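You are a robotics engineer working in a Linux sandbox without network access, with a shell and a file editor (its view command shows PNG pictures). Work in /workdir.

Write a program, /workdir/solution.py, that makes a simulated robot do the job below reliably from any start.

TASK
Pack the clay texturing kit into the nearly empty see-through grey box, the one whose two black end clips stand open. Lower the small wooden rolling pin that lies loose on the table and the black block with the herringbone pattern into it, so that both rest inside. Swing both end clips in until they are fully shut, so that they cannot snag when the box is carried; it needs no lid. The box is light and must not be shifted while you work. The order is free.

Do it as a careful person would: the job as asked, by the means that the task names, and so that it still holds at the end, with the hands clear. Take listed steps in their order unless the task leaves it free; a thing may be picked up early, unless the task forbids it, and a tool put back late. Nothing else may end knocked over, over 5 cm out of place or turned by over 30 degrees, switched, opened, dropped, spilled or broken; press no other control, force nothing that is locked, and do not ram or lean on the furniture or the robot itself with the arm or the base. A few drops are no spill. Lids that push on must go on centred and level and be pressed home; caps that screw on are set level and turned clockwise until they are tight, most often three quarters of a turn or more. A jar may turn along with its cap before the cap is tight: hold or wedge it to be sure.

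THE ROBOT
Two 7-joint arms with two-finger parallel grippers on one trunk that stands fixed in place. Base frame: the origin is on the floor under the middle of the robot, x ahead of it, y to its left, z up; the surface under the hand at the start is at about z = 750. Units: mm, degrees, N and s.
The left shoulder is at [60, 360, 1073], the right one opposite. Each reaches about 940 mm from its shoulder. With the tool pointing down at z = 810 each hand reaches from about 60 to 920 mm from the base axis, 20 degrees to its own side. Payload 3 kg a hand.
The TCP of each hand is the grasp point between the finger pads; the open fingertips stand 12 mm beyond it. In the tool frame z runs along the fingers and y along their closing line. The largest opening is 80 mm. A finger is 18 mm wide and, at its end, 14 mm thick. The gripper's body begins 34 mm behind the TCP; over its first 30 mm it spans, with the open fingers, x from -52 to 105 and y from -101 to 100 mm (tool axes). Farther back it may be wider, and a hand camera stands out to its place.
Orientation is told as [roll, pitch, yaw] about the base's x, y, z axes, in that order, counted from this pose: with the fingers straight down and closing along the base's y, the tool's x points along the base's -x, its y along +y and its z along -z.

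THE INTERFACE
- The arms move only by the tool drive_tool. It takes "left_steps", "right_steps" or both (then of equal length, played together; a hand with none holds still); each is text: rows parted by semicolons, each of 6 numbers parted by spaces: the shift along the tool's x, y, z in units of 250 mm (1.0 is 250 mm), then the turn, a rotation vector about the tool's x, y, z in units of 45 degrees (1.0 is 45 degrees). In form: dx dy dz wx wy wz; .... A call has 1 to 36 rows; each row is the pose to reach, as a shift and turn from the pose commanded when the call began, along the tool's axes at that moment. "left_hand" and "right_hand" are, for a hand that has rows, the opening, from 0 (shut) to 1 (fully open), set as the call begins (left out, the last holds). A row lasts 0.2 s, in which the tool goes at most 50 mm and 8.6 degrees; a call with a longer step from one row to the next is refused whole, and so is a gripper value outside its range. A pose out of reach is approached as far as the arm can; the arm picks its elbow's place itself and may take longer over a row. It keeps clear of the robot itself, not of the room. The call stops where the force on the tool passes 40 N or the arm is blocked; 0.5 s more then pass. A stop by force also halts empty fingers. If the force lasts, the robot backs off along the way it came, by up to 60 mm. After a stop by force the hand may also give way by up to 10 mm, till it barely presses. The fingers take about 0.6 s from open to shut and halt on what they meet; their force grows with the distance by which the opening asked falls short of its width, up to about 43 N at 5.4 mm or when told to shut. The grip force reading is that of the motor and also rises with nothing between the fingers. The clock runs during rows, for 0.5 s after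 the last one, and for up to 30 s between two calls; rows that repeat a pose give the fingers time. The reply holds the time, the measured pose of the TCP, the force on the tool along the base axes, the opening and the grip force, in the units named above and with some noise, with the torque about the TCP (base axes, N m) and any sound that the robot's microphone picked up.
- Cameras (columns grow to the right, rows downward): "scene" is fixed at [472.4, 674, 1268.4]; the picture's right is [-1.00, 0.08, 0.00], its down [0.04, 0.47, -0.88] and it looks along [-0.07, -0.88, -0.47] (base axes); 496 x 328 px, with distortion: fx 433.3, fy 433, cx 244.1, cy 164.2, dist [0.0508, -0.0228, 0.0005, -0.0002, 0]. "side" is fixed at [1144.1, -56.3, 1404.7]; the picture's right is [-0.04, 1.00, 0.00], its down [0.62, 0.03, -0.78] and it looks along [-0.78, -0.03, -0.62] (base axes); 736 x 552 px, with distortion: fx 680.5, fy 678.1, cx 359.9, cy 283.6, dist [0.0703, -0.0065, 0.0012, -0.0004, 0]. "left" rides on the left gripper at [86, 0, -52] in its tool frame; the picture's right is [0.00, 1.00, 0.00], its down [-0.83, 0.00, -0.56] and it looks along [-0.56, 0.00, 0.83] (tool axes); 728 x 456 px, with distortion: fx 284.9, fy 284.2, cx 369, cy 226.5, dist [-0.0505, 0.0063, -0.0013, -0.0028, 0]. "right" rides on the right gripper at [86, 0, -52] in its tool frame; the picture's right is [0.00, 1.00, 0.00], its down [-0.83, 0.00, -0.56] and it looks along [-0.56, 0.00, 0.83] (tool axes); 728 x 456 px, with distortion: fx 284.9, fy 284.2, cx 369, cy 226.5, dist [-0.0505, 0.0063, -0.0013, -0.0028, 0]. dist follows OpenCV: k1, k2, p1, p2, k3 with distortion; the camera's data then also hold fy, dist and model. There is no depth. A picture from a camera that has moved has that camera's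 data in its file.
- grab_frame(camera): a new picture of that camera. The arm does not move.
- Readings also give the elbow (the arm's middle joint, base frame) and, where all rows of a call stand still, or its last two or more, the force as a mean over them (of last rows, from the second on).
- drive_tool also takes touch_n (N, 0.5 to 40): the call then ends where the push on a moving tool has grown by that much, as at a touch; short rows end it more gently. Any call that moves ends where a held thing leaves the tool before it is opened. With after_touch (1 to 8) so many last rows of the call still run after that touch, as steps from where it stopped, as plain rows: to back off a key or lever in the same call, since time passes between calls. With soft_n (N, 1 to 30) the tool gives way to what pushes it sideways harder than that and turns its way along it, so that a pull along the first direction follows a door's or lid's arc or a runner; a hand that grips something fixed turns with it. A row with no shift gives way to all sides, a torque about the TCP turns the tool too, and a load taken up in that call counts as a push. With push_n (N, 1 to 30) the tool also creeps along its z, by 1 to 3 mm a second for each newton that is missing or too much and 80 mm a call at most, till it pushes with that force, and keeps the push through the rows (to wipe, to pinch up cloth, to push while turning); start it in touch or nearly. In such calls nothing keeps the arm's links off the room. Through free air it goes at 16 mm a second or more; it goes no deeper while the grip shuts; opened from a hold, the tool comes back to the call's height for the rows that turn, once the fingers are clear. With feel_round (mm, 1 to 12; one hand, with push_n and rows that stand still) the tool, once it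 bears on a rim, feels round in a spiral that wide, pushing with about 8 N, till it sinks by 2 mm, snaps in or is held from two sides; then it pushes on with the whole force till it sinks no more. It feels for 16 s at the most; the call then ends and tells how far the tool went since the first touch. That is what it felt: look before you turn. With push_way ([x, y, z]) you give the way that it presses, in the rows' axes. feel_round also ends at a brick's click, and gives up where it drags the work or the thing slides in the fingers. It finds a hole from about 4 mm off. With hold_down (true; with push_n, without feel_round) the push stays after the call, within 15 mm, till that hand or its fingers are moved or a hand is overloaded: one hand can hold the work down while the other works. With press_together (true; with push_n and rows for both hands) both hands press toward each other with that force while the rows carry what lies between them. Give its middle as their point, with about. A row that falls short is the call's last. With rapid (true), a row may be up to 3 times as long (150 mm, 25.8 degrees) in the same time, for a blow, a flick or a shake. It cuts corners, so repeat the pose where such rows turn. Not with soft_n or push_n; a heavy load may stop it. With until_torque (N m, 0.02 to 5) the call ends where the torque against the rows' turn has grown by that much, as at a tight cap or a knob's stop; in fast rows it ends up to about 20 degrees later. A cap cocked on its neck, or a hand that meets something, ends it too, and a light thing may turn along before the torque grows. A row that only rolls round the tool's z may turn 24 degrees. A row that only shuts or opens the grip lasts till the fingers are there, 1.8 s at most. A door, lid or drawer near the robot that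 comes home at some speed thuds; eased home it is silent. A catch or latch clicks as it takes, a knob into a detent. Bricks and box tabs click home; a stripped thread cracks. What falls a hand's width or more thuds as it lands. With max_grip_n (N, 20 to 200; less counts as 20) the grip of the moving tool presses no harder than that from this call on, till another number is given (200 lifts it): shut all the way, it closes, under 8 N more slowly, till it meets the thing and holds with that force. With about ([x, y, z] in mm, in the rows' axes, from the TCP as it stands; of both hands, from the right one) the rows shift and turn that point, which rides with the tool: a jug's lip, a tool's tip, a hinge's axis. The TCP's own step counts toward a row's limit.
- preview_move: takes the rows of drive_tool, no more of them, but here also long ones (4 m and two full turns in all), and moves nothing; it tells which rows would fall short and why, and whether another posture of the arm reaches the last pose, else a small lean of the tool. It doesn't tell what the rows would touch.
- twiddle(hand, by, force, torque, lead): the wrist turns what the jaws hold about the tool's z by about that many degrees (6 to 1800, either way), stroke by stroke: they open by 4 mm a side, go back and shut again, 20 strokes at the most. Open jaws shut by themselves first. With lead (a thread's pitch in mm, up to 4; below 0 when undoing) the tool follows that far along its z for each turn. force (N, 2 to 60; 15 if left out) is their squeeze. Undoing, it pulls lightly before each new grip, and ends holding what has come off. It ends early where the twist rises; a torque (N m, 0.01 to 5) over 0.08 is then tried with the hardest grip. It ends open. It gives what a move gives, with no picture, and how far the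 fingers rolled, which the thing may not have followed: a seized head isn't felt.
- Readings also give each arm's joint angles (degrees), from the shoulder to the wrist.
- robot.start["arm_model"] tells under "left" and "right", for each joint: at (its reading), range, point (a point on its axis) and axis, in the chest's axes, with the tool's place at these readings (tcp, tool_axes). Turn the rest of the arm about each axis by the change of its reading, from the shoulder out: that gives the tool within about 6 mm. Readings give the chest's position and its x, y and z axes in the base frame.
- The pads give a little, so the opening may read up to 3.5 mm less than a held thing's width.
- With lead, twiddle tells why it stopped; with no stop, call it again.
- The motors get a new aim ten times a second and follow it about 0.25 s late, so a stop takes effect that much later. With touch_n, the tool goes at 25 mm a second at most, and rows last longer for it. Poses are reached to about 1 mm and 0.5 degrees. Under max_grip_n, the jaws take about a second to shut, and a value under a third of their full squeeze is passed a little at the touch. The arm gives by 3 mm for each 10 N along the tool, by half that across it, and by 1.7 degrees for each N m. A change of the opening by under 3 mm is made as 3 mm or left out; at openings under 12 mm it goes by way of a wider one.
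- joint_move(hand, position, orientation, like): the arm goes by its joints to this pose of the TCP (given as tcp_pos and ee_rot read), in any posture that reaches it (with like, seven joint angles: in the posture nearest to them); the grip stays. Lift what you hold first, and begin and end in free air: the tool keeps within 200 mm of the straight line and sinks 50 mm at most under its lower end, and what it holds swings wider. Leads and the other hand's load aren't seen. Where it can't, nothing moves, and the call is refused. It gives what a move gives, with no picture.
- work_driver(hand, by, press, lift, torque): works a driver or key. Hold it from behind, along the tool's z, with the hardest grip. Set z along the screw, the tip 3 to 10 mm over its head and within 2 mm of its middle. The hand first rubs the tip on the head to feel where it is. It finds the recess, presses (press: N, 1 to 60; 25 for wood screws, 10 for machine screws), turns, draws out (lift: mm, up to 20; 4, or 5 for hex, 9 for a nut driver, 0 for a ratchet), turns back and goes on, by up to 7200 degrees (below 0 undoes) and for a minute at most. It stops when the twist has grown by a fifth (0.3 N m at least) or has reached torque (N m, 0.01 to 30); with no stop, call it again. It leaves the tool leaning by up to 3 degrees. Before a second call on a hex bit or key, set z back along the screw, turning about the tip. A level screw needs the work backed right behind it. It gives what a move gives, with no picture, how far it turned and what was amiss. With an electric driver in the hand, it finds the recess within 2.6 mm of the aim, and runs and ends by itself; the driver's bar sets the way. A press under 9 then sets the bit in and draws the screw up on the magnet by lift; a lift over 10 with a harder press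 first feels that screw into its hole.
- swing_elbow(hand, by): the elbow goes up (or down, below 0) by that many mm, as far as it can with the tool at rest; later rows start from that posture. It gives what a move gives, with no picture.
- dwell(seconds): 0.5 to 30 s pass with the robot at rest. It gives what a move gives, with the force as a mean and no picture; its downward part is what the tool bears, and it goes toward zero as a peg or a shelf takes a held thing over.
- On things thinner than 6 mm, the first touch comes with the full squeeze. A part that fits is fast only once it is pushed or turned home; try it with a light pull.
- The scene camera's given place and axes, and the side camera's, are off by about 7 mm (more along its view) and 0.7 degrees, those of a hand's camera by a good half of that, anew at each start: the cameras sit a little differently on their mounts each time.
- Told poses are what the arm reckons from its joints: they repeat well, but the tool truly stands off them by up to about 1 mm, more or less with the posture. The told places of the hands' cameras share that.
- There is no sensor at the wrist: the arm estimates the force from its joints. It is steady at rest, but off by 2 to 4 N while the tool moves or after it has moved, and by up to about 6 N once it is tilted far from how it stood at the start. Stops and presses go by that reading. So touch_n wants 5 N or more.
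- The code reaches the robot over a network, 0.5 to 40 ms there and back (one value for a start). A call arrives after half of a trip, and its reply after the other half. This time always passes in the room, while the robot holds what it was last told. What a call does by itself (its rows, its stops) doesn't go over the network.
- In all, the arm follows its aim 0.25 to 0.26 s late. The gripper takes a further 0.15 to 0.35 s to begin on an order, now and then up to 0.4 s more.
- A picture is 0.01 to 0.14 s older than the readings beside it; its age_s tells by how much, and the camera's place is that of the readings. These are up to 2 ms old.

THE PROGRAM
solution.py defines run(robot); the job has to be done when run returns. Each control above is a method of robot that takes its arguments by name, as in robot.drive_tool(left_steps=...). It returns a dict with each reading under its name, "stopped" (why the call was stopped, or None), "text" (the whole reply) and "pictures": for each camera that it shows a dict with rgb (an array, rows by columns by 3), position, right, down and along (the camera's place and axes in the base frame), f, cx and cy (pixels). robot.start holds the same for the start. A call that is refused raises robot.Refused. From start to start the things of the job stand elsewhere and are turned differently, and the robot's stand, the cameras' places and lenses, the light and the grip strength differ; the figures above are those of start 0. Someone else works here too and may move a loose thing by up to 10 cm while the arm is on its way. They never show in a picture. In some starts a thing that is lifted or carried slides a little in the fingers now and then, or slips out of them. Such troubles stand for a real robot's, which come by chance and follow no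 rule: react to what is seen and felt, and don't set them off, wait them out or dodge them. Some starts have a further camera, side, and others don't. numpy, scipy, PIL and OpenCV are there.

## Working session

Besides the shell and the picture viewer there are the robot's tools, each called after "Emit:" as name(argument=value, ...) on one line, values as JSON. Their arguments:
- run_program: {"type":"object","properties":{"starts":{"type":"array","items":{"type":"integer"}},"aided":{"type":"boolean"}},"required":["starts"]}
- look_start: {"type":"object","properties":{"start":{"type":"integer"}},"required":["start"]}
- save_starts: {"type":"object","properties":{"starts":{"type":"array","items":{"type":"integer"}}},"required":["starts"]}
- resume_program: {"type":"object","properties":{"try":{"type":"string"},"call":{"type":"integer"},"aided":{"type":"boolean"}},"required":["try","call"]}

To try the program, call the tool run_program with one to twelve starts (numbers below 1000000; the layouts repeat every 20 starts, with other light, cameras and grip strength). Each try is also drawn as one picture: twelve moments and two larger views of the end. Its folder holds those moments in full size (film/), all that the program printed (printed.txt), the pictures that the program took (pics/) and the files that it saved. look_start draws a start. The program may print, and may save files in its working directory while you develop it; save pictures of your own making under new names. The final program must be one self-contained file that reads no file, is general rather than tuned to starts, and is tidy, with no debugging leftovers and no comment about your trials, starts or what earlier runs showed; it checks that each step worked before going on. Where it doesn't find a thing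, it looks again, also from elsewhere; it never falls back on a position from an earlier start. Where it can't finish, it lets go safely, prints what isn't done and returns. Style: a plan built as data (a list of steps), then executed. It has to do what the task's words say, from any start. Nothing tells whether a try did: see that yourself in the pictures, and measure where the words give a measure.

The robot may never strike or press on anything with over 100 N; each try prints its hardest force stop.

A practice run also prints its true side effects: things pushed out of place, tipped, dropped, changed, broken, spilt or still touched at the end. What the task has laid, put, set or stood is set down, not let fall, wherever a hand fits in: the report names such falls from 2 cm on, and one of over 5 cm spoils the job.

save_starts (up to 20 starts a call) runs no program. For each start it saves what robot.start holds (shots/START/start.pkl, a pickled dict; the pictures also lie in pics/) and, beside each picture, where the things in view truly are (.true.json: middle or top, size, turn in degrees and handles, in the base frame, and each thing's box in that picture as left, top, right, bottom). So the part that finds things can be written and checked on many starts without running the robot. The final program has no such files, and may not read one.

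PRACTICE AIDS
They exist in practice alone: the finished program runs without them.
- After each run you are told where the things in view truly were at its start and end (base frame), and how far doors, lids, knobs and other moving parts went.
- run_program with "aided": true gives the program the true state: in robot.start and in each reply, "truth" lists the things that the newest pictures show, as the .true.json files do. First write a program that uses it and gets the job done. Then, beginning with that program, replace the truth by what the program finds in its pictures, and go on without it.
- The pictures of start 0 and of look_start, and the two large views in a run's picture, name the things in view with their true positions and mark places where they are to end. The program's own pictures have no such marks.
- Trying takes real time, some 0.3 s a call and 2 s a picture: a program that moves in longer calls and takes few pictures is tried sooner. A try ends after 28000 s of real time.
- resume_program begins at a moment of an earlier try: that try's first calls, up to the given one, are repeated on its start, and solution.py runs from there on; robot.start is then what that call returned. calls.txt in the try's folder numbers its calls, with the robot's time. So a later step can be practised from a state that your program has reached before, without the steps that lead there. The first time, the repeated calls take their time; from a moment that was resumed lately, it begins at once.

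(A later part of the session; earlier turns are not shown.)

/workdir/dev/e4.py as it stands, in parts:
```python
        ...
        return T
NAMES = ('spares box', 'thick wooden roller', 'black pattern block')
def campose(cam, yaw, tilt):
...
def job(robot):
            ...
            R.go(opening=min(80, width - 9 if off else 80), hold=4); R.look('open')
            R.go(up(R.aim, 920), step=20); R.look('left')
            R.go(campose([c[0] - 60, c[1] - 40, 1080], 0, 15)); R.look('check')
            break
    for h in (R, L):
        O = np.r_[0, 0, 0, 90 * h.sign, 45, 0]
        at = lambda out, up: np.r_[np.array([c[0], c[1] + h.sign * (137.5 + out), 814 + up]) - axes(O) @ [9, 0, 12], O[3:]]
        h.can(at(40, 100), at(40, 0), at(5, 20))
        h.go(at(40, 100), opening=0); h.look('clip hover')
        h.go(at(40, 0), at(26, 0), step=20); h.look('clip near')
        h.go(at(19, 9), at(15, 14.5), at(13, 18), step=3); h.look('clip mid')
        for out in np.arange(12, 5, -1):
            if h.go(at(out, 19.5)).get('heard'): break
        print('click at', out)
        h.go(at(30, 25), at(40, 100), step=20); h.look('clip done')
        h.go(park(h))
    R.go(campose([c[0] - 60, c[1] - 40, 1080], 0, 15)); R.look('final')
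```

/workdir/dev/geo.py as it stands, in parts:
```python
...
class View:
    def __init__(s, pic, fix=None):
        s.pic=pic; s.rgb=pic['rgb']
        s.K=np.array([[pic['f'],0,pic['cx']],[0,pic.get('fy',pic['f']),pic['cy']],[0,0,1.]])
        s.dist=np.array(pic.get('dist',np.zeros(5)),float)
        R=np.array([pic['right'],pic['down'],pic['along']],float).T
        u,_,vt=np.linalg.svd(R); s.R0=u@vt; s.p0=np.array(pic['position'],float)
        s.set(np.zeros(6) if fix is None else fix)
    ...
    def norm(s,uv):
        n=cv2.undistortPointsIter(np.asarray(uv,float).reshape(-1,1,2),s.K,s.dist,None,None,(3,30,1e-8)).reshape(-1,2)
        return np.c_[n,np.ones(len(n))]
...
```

```bash
cd /workdir; grep -h cannot runs/005_*/printed.txt | cut -c1-170; for s in 1 2 4 8 16 18; do echo "== $s"; python3 - <<E
import pickle
L=pickle.load(open('runs/005_start$s/log.pkl','rb'))
prev={}
for e in L:
    out=''
    for n in ('thick wooden roller','black pattern block'):
        t=e['truth'].get(n)
        if t:
            k=(t['centre'],t['yaw'],t['tilt'])
            if prev.get(n) and (sum(abs(a-b) for a,b in zip(k[0],prev[n][0]))>2) : out+=' %s %s'%(n[-6:],k)
            prev[n]=k
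    if out: print(e['tag'],e['pose'][:4].round().tolist(),e['open'],out.replace('.0',''))
E
done | sed 's/\.0//g' | awk '/== (16|18|1)$/{p=1} /== (2|4|8)$/{p=0} p'
```

```text
   cannot [ 612.  159. 1028.   80.   15.    0.] row 2 (row 2: the arm is stretched; short by 14.0 mm and 18.0 degrees; no clear posture reaches the last pose from here; i
== 1
lifted [840, -205, 880, -90] 31.8  roller ([840, -175, 874], -90, 1)
over [680, 60, 880, -0] 31.8  roller ([650, 60, 873], -1, 1)
inside [680, 60, 802, -0] 31.8  roller ([650, 60, 796], -1, 1)
down [680, 60, 776, -0] 31.8  roller ([650, 60, 770], -1, 1)
lifted [672, -250, 916, -90] 70   block ([672, -250, 894], -90, 0)
over [650, -5, 916, -0] 70   block ([650, -5, 894], 0, 1)
inside [650, -6, 838, 0] 70   block ([650, -6, 816], 0, 0)
down [651, -5, 812, 0] 70   block ([650, -5, 790], 0, 0)
== 16
lifted [639, -254, 880, -90] 31.7  roller ([639, -225, 874], -90, 0)
over [480, 11, 881, -0] 31.5  roller ([451, 11, 870], 0, 6)
inside [479, 10, 802, 0] 31.5  roller ([450, 10, 792], 0, 6)
down [480, 10, 778, 0] 31.5  roller ([451, 11, 770], 0, 6)
open [479, 11, 778, 0] 46.4  roller ([450, 9, 770], 0, 0)
hover [469, -300, 881, -90] 80.1   block ([425, -269, 786], -90, 0)
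hover [424, -269, 881, -90] 80.1   block ([389, -244, 786], -90, 0)
lifted [388, -243, 914, -90] 0   block ([386, -245, 786], -91, 0)
lifted [385, -244, 916, -91] 70   block ([385, -245, 894], -91, 0)
over [450, -55, 916, -0] 70   block ([450, -55, 894], 0, 0)
inside [450, -55, 837, 0] 70   block ([450, -55, 815], 0, 0)
down [450, -55, 812, 0] 70   block ([450, -55, 790], 0, 0)
== 18
lifted [840, -305, 880, -90] 31.6  roller ([840, -275, 873], -90, 0)
over [680, -40, 880, -0] 31.6  roller ([650, -39, 873], 0, 0)
inside [681, -40, 802, 0] 31.6  roller ([651, -40, 796], 0, 0)
down [680, -40, 776, 0] 31.6  roller ([651, -40, 770], 0, 0)
lifted [668, -350, 915, -90] 69.9   block ([668, -350, 893], -90, 0)
over [649, -104, 916, -0] 69.9   block ([648, -104, 894], 0, 0)
inside [649, -105, 838, -0] 69.9   block ([649, -105, 816], 0, 0)
down [649, -105, 812, -0] 69.9   block ([649, -105, 790], 0, 0)
```

```bash
cd /workdir; grep -n -A32 "T check" runs/005_start16/printed.txt | head -36 | sed "s/\.0\b//g; s/('roller'[^)]*), //; s/('es box'[^)]*), //" | cut -c1-210; grep -n -B3 -A6 "T lifted" runs/005_start16/printed.txt | head -12 | cut -c1-200
```

```text
46:   T check [(' block', [470, -300, 786], -90, 0)]
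47-67.3 right [ 625.7 -230.  1124.     0.    18.     0. ] err [-1.5  1.   0.7  0.1 -0.4 -0.2] [2.2, 0.9, 0.9] 80.1 0  
48-   T find [(' block', [470, -300, 786], -90, 0)]
49-70.9 right [ 470. -300.  880.  -90.    0.    0.] err [-1.   0.   1.2 -0.1 -0.2  0. ] [0.5, 1.2, 0.9] 80.1 0.1  
50-   T hover [(' block', [425, -269, 786], -90, 0)]
51-72.1 right [ 425. -269.  880.  -90.    0.    0.] err [-0.9  0.1  0.9 -0.1 -0.1  0.1] [-0.8, 0, 0.3] 80.1 0.1  
52-   T hover [(' block', [389, -244, 786], -90, 0)]
53-73.2 right [ 389. -244.  880.  -90.    0.    0.] err [-0.3 -0.5  0.7  0.  -0.2  0.1] [-0.1, -0.1, -0.2] 80.1 0.1  
54-   T hover [(' block', [389, -244, 786], -90, 0)]
55-74.1 right [ 389. -244.  838.  -90.    0.    0.] err [-0.6  0.2  0.7 -0.1 -0.2  0. ] [0.4, 0, 0.5] 80.1 0.1  
56-   T near [(' block', [389, -244, 786], -90, 0)]
57-76.1 right [ 389. -244.  808.  -90.    0.    0.] err [-0.7  0.   1.  -0.1 -0.1  0. ] [1.1, 0.6, 0.6] 80.1 0  
58-   T at [(' block', [389, -244, 786], -90, 0)]
59-78.3 right [ 389. -244.  808.  -90.    0.    0.] err [-0.8  0.   1.1 -0.1 -0.1  0. ] [1.2, 0.6, 0.3] 70 30.8  
60-   T gripped [(' block', [388, -244, 786], -90, 0)]
61-80.1 right [ 389. -244.  916.  -90.    0.    0.] err [-1.1  0.9 -2.2  0.  -0.4  0.1] [0.4, -0.4, 0.4] 0 24.4 stopped in row 5 (right hand): the held thing left the tool; the commanded pose is now the measure
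62-   T lifted [(' block', [386, -245, 786], -91, 0)]
63-83.3 right [450. -55. 916.   0.   0.  -0.] err [-0.2  0.2 -0.5 -0.1 -0.1 -0.1] [0.4, -0.2, -1.4] 0 24.5  
64-   T over [(' block', [386, -245, 786], -91, 0)]
65-85.6 right [ 625.7 -230.  1124.     0.    18.     0. ] err [ 0.3  0.1 -0.5 -0.1  0.1  0.2] [1.7, -1.3, -0.2] 79.6 0.1  
66-   T find [(' block', [386, -245, 786], -91, 0)]
67-89.2 right [ 386. -245.  880.  -91.    0.    0.] err [-0.2 -0.3  0.2  0.  -0.1 -0.1] [1.6, 0.8, 0] 79.6 0.1  
68-   T hover [(' block', [386, -245, 786], -91, 0)]
69-90.3 right [ 386. -245.  838.  -91.    0.    0.] err [-0.3  0.2 -0.5  0.1 -0.1 -0.1] [0.3, 0.9, 1] 79.6 0.1  
70-   T near [(' block', [386, -245, 786], -91, 0)]
71-92.3 right [ 386. -245.  808.  -91.    0.    0.] err [ 0.  -0.1  0.1  0.1 -0.1 -0.1] [1, 0.5, 0.4] 79.6 0.1  
72-   T at [(' block', [386, -245, 786], -91, 0)]
73-94.5 right [ 386. -245.  808.  -91.    0.    0.] err [ 0.   0.   0.2  0.1 -0.1 -0.2] [-1, 0.4, 5] 70 30.8  
74-   T gripped [(' block', [386, -245, 786], -91, 0)]
75-96.3 right [ 386. -245.  916.  -91.    0.    0.] err [-0.6  0.5  0.   0.1 -0.1 -0.2] [-1.1, 0.4, -4.1] 70 31.3  
76-   T lifted [(' block', [385, -245, 894], -91, 0)]
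77-99.5 right [450. -55. 916.   0.   0.   0.] err [-0.5  0.  -0.1 -0.2 -0.1  0. ] [1, -0.1, -3.5] 70 30.4  
78-   T over [(' block', [450, -55, 894], 0, 0)]
--
88:   T check [(' block', [450, -55, 790], 0, 0)]
89-112.8 right [ 450.  -192.3  916.1  -90.    45.     0. ] err [ 0.2 -0.2 -0.8 -0.4  0.1 -0.3] [0.7, -0.1, 2.1] 0 24.1  
31-49.6 right [ 640. -255.  772.  -90.    0.    0.] err [-0.2  0.6 -0.1  0.1  0.3 -0.1] [0.3, 0.3, 0.4] 31.7 31.0  
32-   T gripped [('roller', [640.0, -225.0, 766.0], -90.0, 0), ('es box', [450.0, 0.0, 791.0], 0.0, 0), (' block', [470.0, -300.0, 786.0], -90.0, 0)]
33-51.4 right [ 640. -255.  880.  -90.    0.    0.] err [-0.7  0.8  0.   0.1  0.2 -0.1] [0.4, 1.5, -0.3] 31.7 31.1  
34:   T lifted [('roller', [639.0, -225.0, 874.0], -90.0, 0), ('es box', [450.0, 0.0, 791.0], 0.0, 0), (' block', [470.0, -300.0, 786.0], -90.0, 0)]
35-54.6 right [480.  10. 880.   0.   0.   0.] err [-0.2  0.8  0.6 -0.4 -0.1  0.2] [-0.5, -0.9, -0.3] 31.5 29.9  
36-   T over [('roller', [451.0, 11.0, 870.0], 0.0, 6), ('es box', [450.0, 0.0, 791.0], 0.0, 0), (' block', [470.0, -300.0, 786.0], -90.0, 0)]
37-56.6 right [480.  10. 802.   0.   0.   0.] err [-0.7  0.3  0.2  0.2 -0.2  0.2] [-1.0, -0.3, 0.5] 31.5 29.6  
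38-   T inside [('roller', [450.0, 10.0, 792.0], 0.0, 6), ('es box', [450.0, 0.0, 791.0], 0.0, 0), (' block', [470.0, -300.0, 786.0], -90.0, 0)]
39-59.2 right [480.  10. 769.   0.   0.   0.] err [0.3 0.5 9.5 0.1 0.1 0.3] [-0.2, 0.5, 1.0] 31.5 29.8 stopped in row 10 (right hand): the force on the tool changed by as much as was asked; the comman
40-   T down [('roller', [451.0, 11.0, 770.0], 0.0, 6), ('es box', [450.0, 0.0, 791.0], 0.0, 0), (' block', [470.0, -300.0, 786.0], -90.0, 0)]
--
59-78.3 right [ 389. -244.  808.  -90.    0.    0.] err [-0.8  0.   1.1 -0.1 -0.1  0. ] [1.2, 0.6, 0.3] 70.0 30.8  
```

```bash
cd /workdir; cat > dev/vis.py <<'E'
import math

import cv2
import numpy as np
from scipy.spatial.transform import Rotation

# A pose is [x, y, z, yaw, pitch, roll] in the base frame (mm, degrees).


def turn(pose):
    """The rotation matrix of a pose."""
    return Rotation.from_euler("ZYX", pose[3:], degrees=True).as_matrix()


def to_world(pose, points):
    return np.asarray(points, float) @ turn(pose).T + pose[:3]


def to_local(pose, points):
    return (np.asarray(points, float) - pose[:3]) @ turn(pose)


def cuboid(xs, ys, zs):
    return np.array([(x, y, z) for x in xs for y in ys for z in zs], float)


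def rounded_cuboid(size, radius):
    """Points that span a cuboid with rounded edges about the origin."""
    ways = cuboid((0, 1), (0, 1), (0, 1))[1:]
    corner = np.array(size) / 2 - radius + radius * ways / np.linalg.norm(ways, axis=1)[:, None]
    return np.vstack([corner * s for s in cuboid((-1, 1), (-1, 1), (-1, 1))])


def cylinder(x0, x1, radius):
    angles = np.radians(np.arange(0, 360, 15))
    return np.array([(x, radius * math.cos(a), radius * math.sin(a)) for x in (x0, x1) for a in angles])


def ring(half_x, half_y, radius, z):
    """A level rectangle with rounded corners."""
    angles = np.radians(np.linspace(0, 90, 5))
    corner = np.c_[half_x - radius + radius * np.cos(angles), half_y - radius + radius * np.sin(angles), np.full(5, z)]
    return np.vstack([corner * s for s in cuboid((-1, 1), (-1, 1), (1,))])


def finger_parts(opening):
    parts = []
    for side in (-1, 1):
        def slab(inner, outer, z, half=9):
            return cuboid((-half, half), side * (opening / 2 + np.array([inner, outer])), (z,))
        parts += [np.vstack([slab(0, 16, -12), slab(0, 16, 7)]),
                  np.vstack([slab(5, 16, 5), slab(10, 28, 22, 11), slab(0, 28, 40, 11)])]
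    return parts


class View:
    """A hand camera's picture, with the means to project into it."""

    def __init__(self, picture, mount, hand_pose, opening):
        self.rgb = picture["rgb"]
        self.mount = mount
        self.hand_pose = np.array(hand_pose)
        self.focal = np.array([picture["f"], picture.get("fy", picture["f"])])
        self.centre = np.array([picture["cx"], picture["cy"]])
        self.dist = np.array(picture.get("dist", np.zeros(5)), float)
        self.told_place = np.array(picture["position"], float)
        self.told_axes = Rotation.from_matrix(np.array([picture[k] for k in ("right", "down", "along")]).T).as_matrix()
        self.hidden = self.cover([to_world(self.hand_pose, p) for p in finger_parts(opening)], 7)
        smooth = cv2.GaussianBlur(self.rgb.astype(np.float32), (0, 0), 0.8) + 8
        self.light = smooth.mean(axis=2)
        self.blueness = np.log(smooth[..., 2] / smooth[..., 0])

    def frame(self):
        """The camera's place and axes, with the correction of its mount."""
        return (self.told_place + self.told_axes @ self.mount[:3],
                self.told_axes @ Rotation.from_rotvec(self.mount[3:], degrees=True).as_matrix())

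    def flat(self, points):
        """Points as seen by an ideal camera of unit focal length."""
        place, axes = self.frame()
        local = (points - place) @ axes
        return local[..., :2] / np.maximum(local[..., 2:], 5.0)

    def pixels(self, points):
        x, y = np.moveaxis(self.flat(points), -1, 0)
        k1, k2, p1, p2, k3 = self.dist
        rr = np.minimum(x * x + y * y, 3.0)
        gain = 1 + rr * (k1 + rr * (k2 + rr * k3))
        x, y = np.clip(x, -6, 6), np.clip(y, -6, 6)
        bent = np.stack([x * gain + 2 * p1 * x * y + p2 * (rr + 2 * x * x),
                         y * gain + 2 * p2 * x * y + p1 * (rr + 2 * y * y)], axis=-1)
        return bent * self.focal + self.centre

    def cover(self, parts, margin=0):
        """The mask of the pixels that convex parts cover."""
        mask = np.zeros(self.rgb.shape[:2], np.uint8)
        for part in parts:
            cv2.fillConvexPoly(mask, cv2.convexHull(self.pixels(part).round().astype(np.int32)), 1)
        return cv2.dilate(mask, np.ones((2 * margin + 1,) * 2, np.uint8)) > 0

    def scale(self, point):
        """Pixels per mm at a point."""
        place, axes = self.frame()
        return self.focal[0] / max((point - place) @ axes[:, 2], 40.0)


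def sample(image, pixels, outside=np.nan):
    pixels = pixels.astype(np.float32)
    return cv2.remap(image, pixels[..., 0], pixels[..., 1], cv2.INTER_LINEAR, borderMode=cv2.BORDER_CONSTANT, borderValue=outside)


def outline(view, parts, spacing=4.0):
    """Spots on the silhouette of convex parts: weights over the stacked points, and outward normals."""
    flats = [view.flat(p).astype(np.float32) for p in parts]
    hulls = [cv2.convexHull(f, returnPoints=False).ravel() for f in flats]
    points = np.vstack(parts)
    starts = np.cumsum([0] + [len(p) for p in parts])
    found = []
    for k, hull in enumerate(hulls):
        a, b = hull, np.roll(hull, -1)
        run = np.r_[0, np.cumsum(np.linalg.norm(flats[k][b] - flats[k][a], axis=1))] * view.focal[0]
        at = np.arange(0, run[-1], max(spacing, run[-1] / 400))
        edge = np.searchsorted(run, at, "right") - 1
        t = (at - run[edge]) / (run[edge + 1] - run[edge])
        spots = np.c_[a[edge] + starts[k], b[edge] + starts[k], t]
        flat = view.flat(locate(points, spots))
        for m, other in enumerate(hulls):
            if m != k:
                free = [cv2.pointPolygonTest(flats[m][other], (float(u), float(v)), True) * view.focal[0] < -2 for u, v in flat]
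                spots, flat = spots[free], flat[free]
        found.append(spots)
    return np.vstack(found)


def locate(points, spots, ahead=0.0):
    a, b = points[spots[:, 0].astype(int)], points[spots[:, 1].astype(int)]
    return a + (b - a) * (spots[:, 2:] + ahead)


def edges(view, image, parts, reach, keep=None, hidden=None):
    """Looks across the silhouette for the step from the thing (low) to its ground (high)."""
    points = np.vstack(parts)
    spots = outline(view, parts)
    total = len(spots)
    if keep is not None:
        spots = spots[keep(spots)]
        total = len(spots)
    at = view.pixels(locate(points, spots))
    along = view.pixels(locate(points, spots, 0.02)) - at
    normal = np.c_[along[:, 1], -along[:, 0]] / (np.linalg.norm(along, axis=1)[:, None] + 1e-9)
    offsets = np.arange(-reach - 2, reach + 2.01, 0.5)
    lines = at[:, None] + normal[:, None] * offsets[:, None]
    profile = sample(np.where(view.hidden if hidden is None else view.hidden | hidden, np.float32("nan"), image), lines)
    rise = profile[:, 6:] - profile[:, :-6]
    offsets = offsets[3:-3]
    seen = np.isfinite(rise[:, np.abs(offsets) <= 2.5]).all(axis=1)
    rise = np.nan_to_num(rise[seen])
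    best = 1 + np.argmax((rise * (1 - 0.4 * (offsets / reach) ** 2))[:, 1:-1], axis=1)
    low, top, high = (rise[np.arange(len(best)), best + k] for k in (-1, 0, 1))
    offset = offsets[best] + 0.25 * np.clip((high - low) / np.maximum(2 * top - low - high, 1e-6), -1, 1)
    return dict(spots=spots[seen], normal=normal[seen], target=at[seen] + normal[seen] * offset[:, None],
                offset=offset, step=top, share=seen.sum() / max(total, 1))
E
cat > dev/data.py <<'E'
import glob,json,pickle,cv2,numpy as np
from vis import *
def load(run):
    L=pickle.load(open(run+'/log.pkl','rb'))
    fs=[f for f in sorted(glob.glob(run+'/pics/*.png')) if '/000_' not in f]
    assert len(fs)==len(L),(len(fs),len(L))
    mounts={'left':np.zeros(6),'right':np.zeros(6)}
    for f,e in zip(fs,L):
        p=json.load(open(f[:-3]+'json')); p['rgb']=cv2.imread(f)[:,:,::-1].copy()
        e['view']=View(p,mounts[e['side']],e['pose'],e['open']); e['file']=f
    return L,mounts
E
cat > dev/t2.py <<'E'
from data import *
import sys
def boxparts(s):
    return [np.vstack([ring(99-s[0],135-s[0],s[4]-s[0],82),ring(99+s[5],135+s[6],s[4],82-s[1]),ring(99+s[5]+s[3],135+s[6]+s[3],s[4],82-s[2])])]
runs=[load(r) for r in sorted(glob.glob('/workdir/runs/005_*'))]
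S=[]
for k,(L,m) in enumerate(runs):
    for e in L:
        if e['tag'] in ('survey','box','find','check','clip hover','clip done','final','clip near') and 'spares box' in e['truth']:
            c=e['truth']['spares box']['centre']; S.append((k,e,np.array([c[0],c[1],750,0,0,0.])))
x=np.r_[2,2,10,0,14,0,0,np.zeros(12*len(runs))].astype(float)
def setx(x):
    for k,(L,m) in enumerate(runs):
        m['left'][:]=x[7+12*k:13+12*k]; m['right'][:]=x[13+12*k:19+12*k]
pr=np.r_[2,2,5,2,5,2,2,np.tile([3,3,3,.4,.4,.4],2*len(runs))]; x0=x.copy()
for reach in (10,6,4,3,3,3):
    setx(x); P=boxparts(x[:7]); E=[]
    for k,e,pose in S:
        v=e['view']
        keep=lambda sp:np.abs(locate(P[0],sp)[:,0])>62
        keep=lambda sp:(lambda q:(np.abs(q[:,0])>62)|(np.abs(q[:,1])<110))(locate(P[0],sp))
        d=edges(v,np.log(v.light),[to_world(pose,p) for p in P],reach,keep)
        ok=d['step']>0.12; E.append({a:(b[ok] if a!='share' else b) for a,b in d.items()})
    def res(x):
        setx(x); P=boxparts(x[:7])[0]
        return np.concatenate([((e['view'].pixels(locate(to_world(pose,P),d['spots']))-d['target'])*d['normal']).sum(1) for (k,e,pose),d in zip(S,E)])
    r=res(x); J=np.array([(res(x+np.eye(len(x))[i]*.01)-r)/.01 for i in range(len(x))]).T
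    dx=np.zeros(len(x))
    for it in range(6):
        w=0.1/(1+((r+J@dx)/(reach/4))**2)
        dx=-np.linalg.solve(J.T@(J*w[:,None])+np.diag(pr**-2.),J.T@(w*r)+(x-x0)/pr**2)
    x+=dx; print(reach,x[:7].round(2),np.median(np.abs(res(x))).round(2))
print(x[7:].reshape(-1,6).round(2))
pickle.dump(x,open('xbox.pkl','wb'))
ims=[]
for i in (0,2,3,4,5,8,10,13,15):
    (k,e,pose),d=S[i],E[i]; im=e['view'].rgb[:,:,::-1].copy(); im[e['view'].hidden]//=2
    for q in e['view'].pixels(locate(to_world(pose,boxparts(x[:7])[0]),d['spots'])): cv2.circle(im,tuple(q.round().astype(int)),1,(0,0,255),-1)
    ims.append(cv2.resize(im,None,fx=.8,fy=.8,interpolation=cv2.INTER_AREA))
cv2.imwrite('../pics/m.png',np.vstack([np.hstack(ims[i:i+3]) for i in (0,3,6)]))
E
cd dev; time python3 t2.py
```

```text
Traceback (most recent call last):
  File "/workdir/dev/t2.py", line 22, in <module>
    d=edges(v,np.log(v.light),[to_world(pose,p) for p in P],reach,keep)
  File "/workdir/dev/vis.py", line 143, in edges
    spots = outline(view, parts)
  File "/workdir/dev/vis.py", line 124, in outline
    t = (at - run[edge]) / (run[edge + 1] - run[edge])
                            ~~~^^^^^^^^^^
IndexError: index 25 is out of bounds for axis 0 with size 25

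real	0m5.621s
user	0m4.404s
sys	0m1.098s
```

View /workdir/pics/m.png

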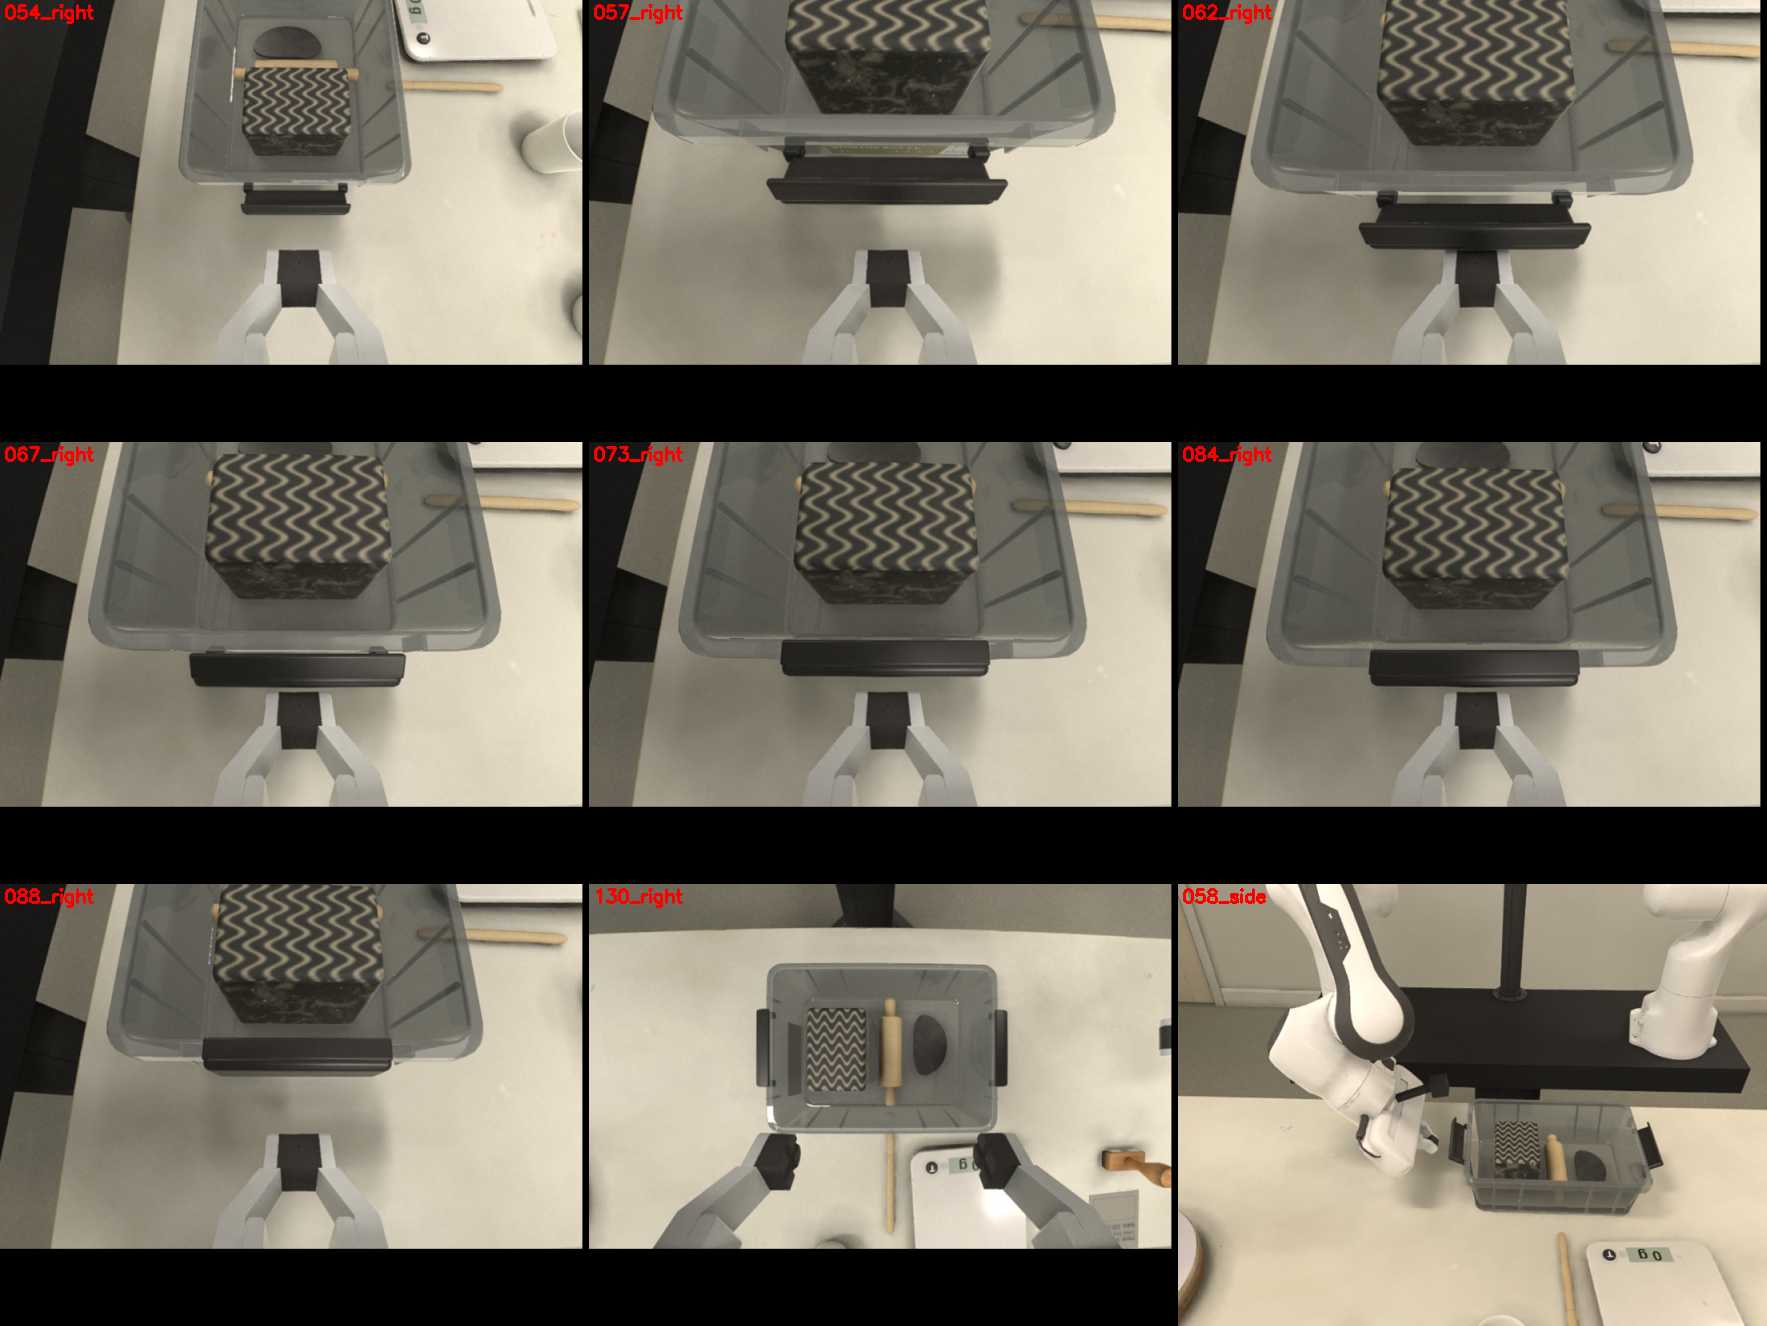

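```bash
cd /workdir/dev; sed -i 's/at = np.arange(0, run\[-1\], max(spacing, run\[-1\] \/ 400))/at = np.linspace(0, run[-1], int(np.clip(run[-1] \/ spacing, 8, 400)), endpoint=False)/' vis.py; time python3 t2.py
```

```text
10 [ 4.    2.04  5.41 -0.34 17.85  0.43 -0.27] 0.81
6 [ 2.    2.4   3.91 -0.24 17.7   0.12 -0.37] 0.57
4 [ 1.95  2.82  5.37 -0.77 17.59  0.28 -0.31] 0.52
3 [ 2.06  2.84 10.2   0.08 17.42  0.25 -0.44] 0.49
3 [ 2.02  2.85  8.85 -0.19 17.47  0.27 -0.49] 0.48
3 [ 1.99  2.85  6.92 -0.2  17.26  0.28 -0.57] 0.48
[[-3.43  4.63 -3.65  0.02  0.2  -0.3 ]
 [ 2.77  4.14  2.98 -0.44  0.11 -0.4 ]
 [ 2.33 -1.36  5.92 -0.47 -0.28  0.15]
 [ 1.36 -0.95  1.24 -0.32 -0.21 -0.  ]
 [-1.55 -2.15 -0.54  0.34  0.   -0.25]
 [-3.65 -4.37  3.98 -0.18  0.38  0.52]
 [ 0.09 -6.12  1.67  0.08 -0.56  0.17]
 [-2.24 -1.81 -4.33  0.17 -0.29  0.05]
 [ 2.53  2.62 -9.28 -0.17 -0.55  0.7 ]
 [-0.01  3.14  7.9   0.22 -0.42  0.19]
 [-1.97 -4.64  3.    0.07 -0.25  0.28]
 [-4.85 -2.11  0.8  -0.1   0.1  -0.13]]
real	0m9.475s
user	0m9.773s
sys	0m0.627s
```

View /workdir/pics/m.png

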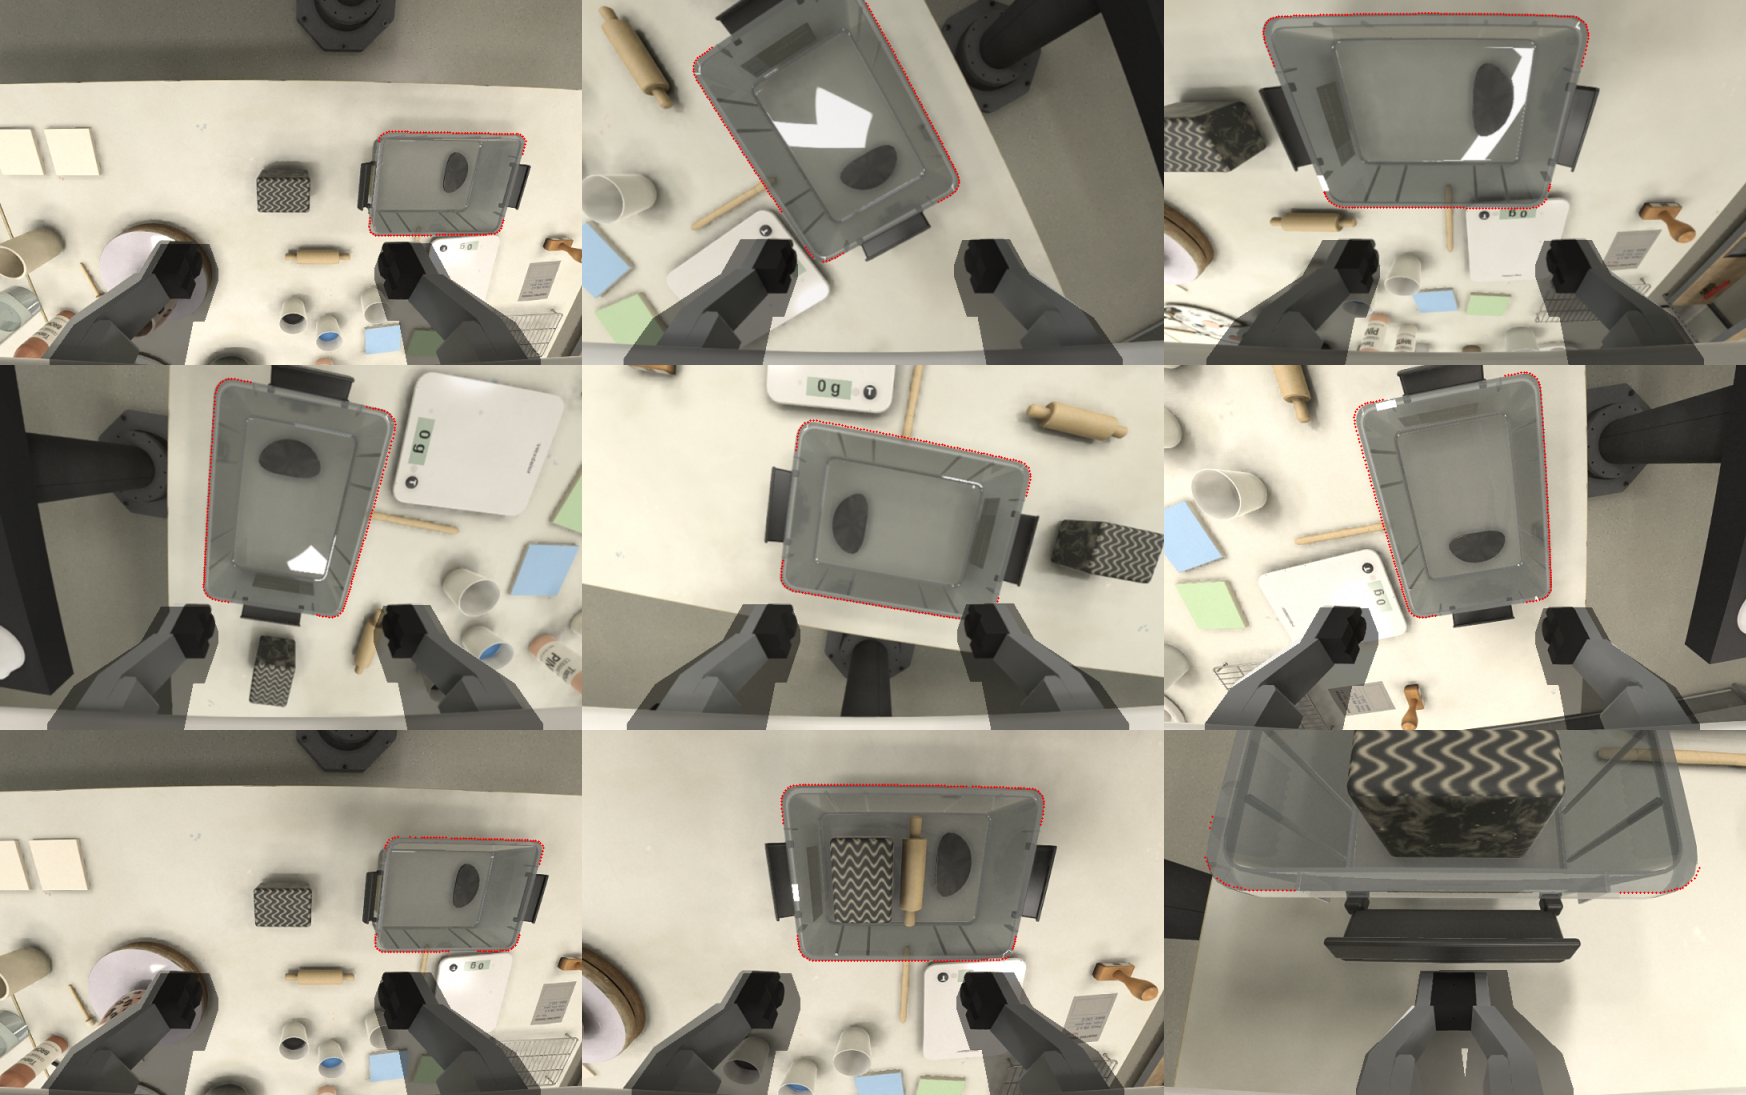

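```bash
cd /workdir; python3 - <<'E'
import cv2,numpy as np
def crop(f,x0,y0,w,h,s):
    i=cv2.imread(f)[y0:y0+h,x0:x0+w]; i=(255*(i/255.)**0.8).astype(np.uint8)
    return cv2.resize(i,None,fx=s,fy=s,interpolation=cv2.INTER_CUBIC)
a=crop('runs/002_start0/pics/012_right.png',330,130,200,280,3)
b=crop('runs/004_start0/pics/057_right.png',460,0,200,280,3)
c=crop('runs/002_start0/pics/020_right.png',190,140,200,280,3)
cv2.imwrite('pics/m.png',np.hstack([a,b,c]))
E
```

```text
(no output)
```

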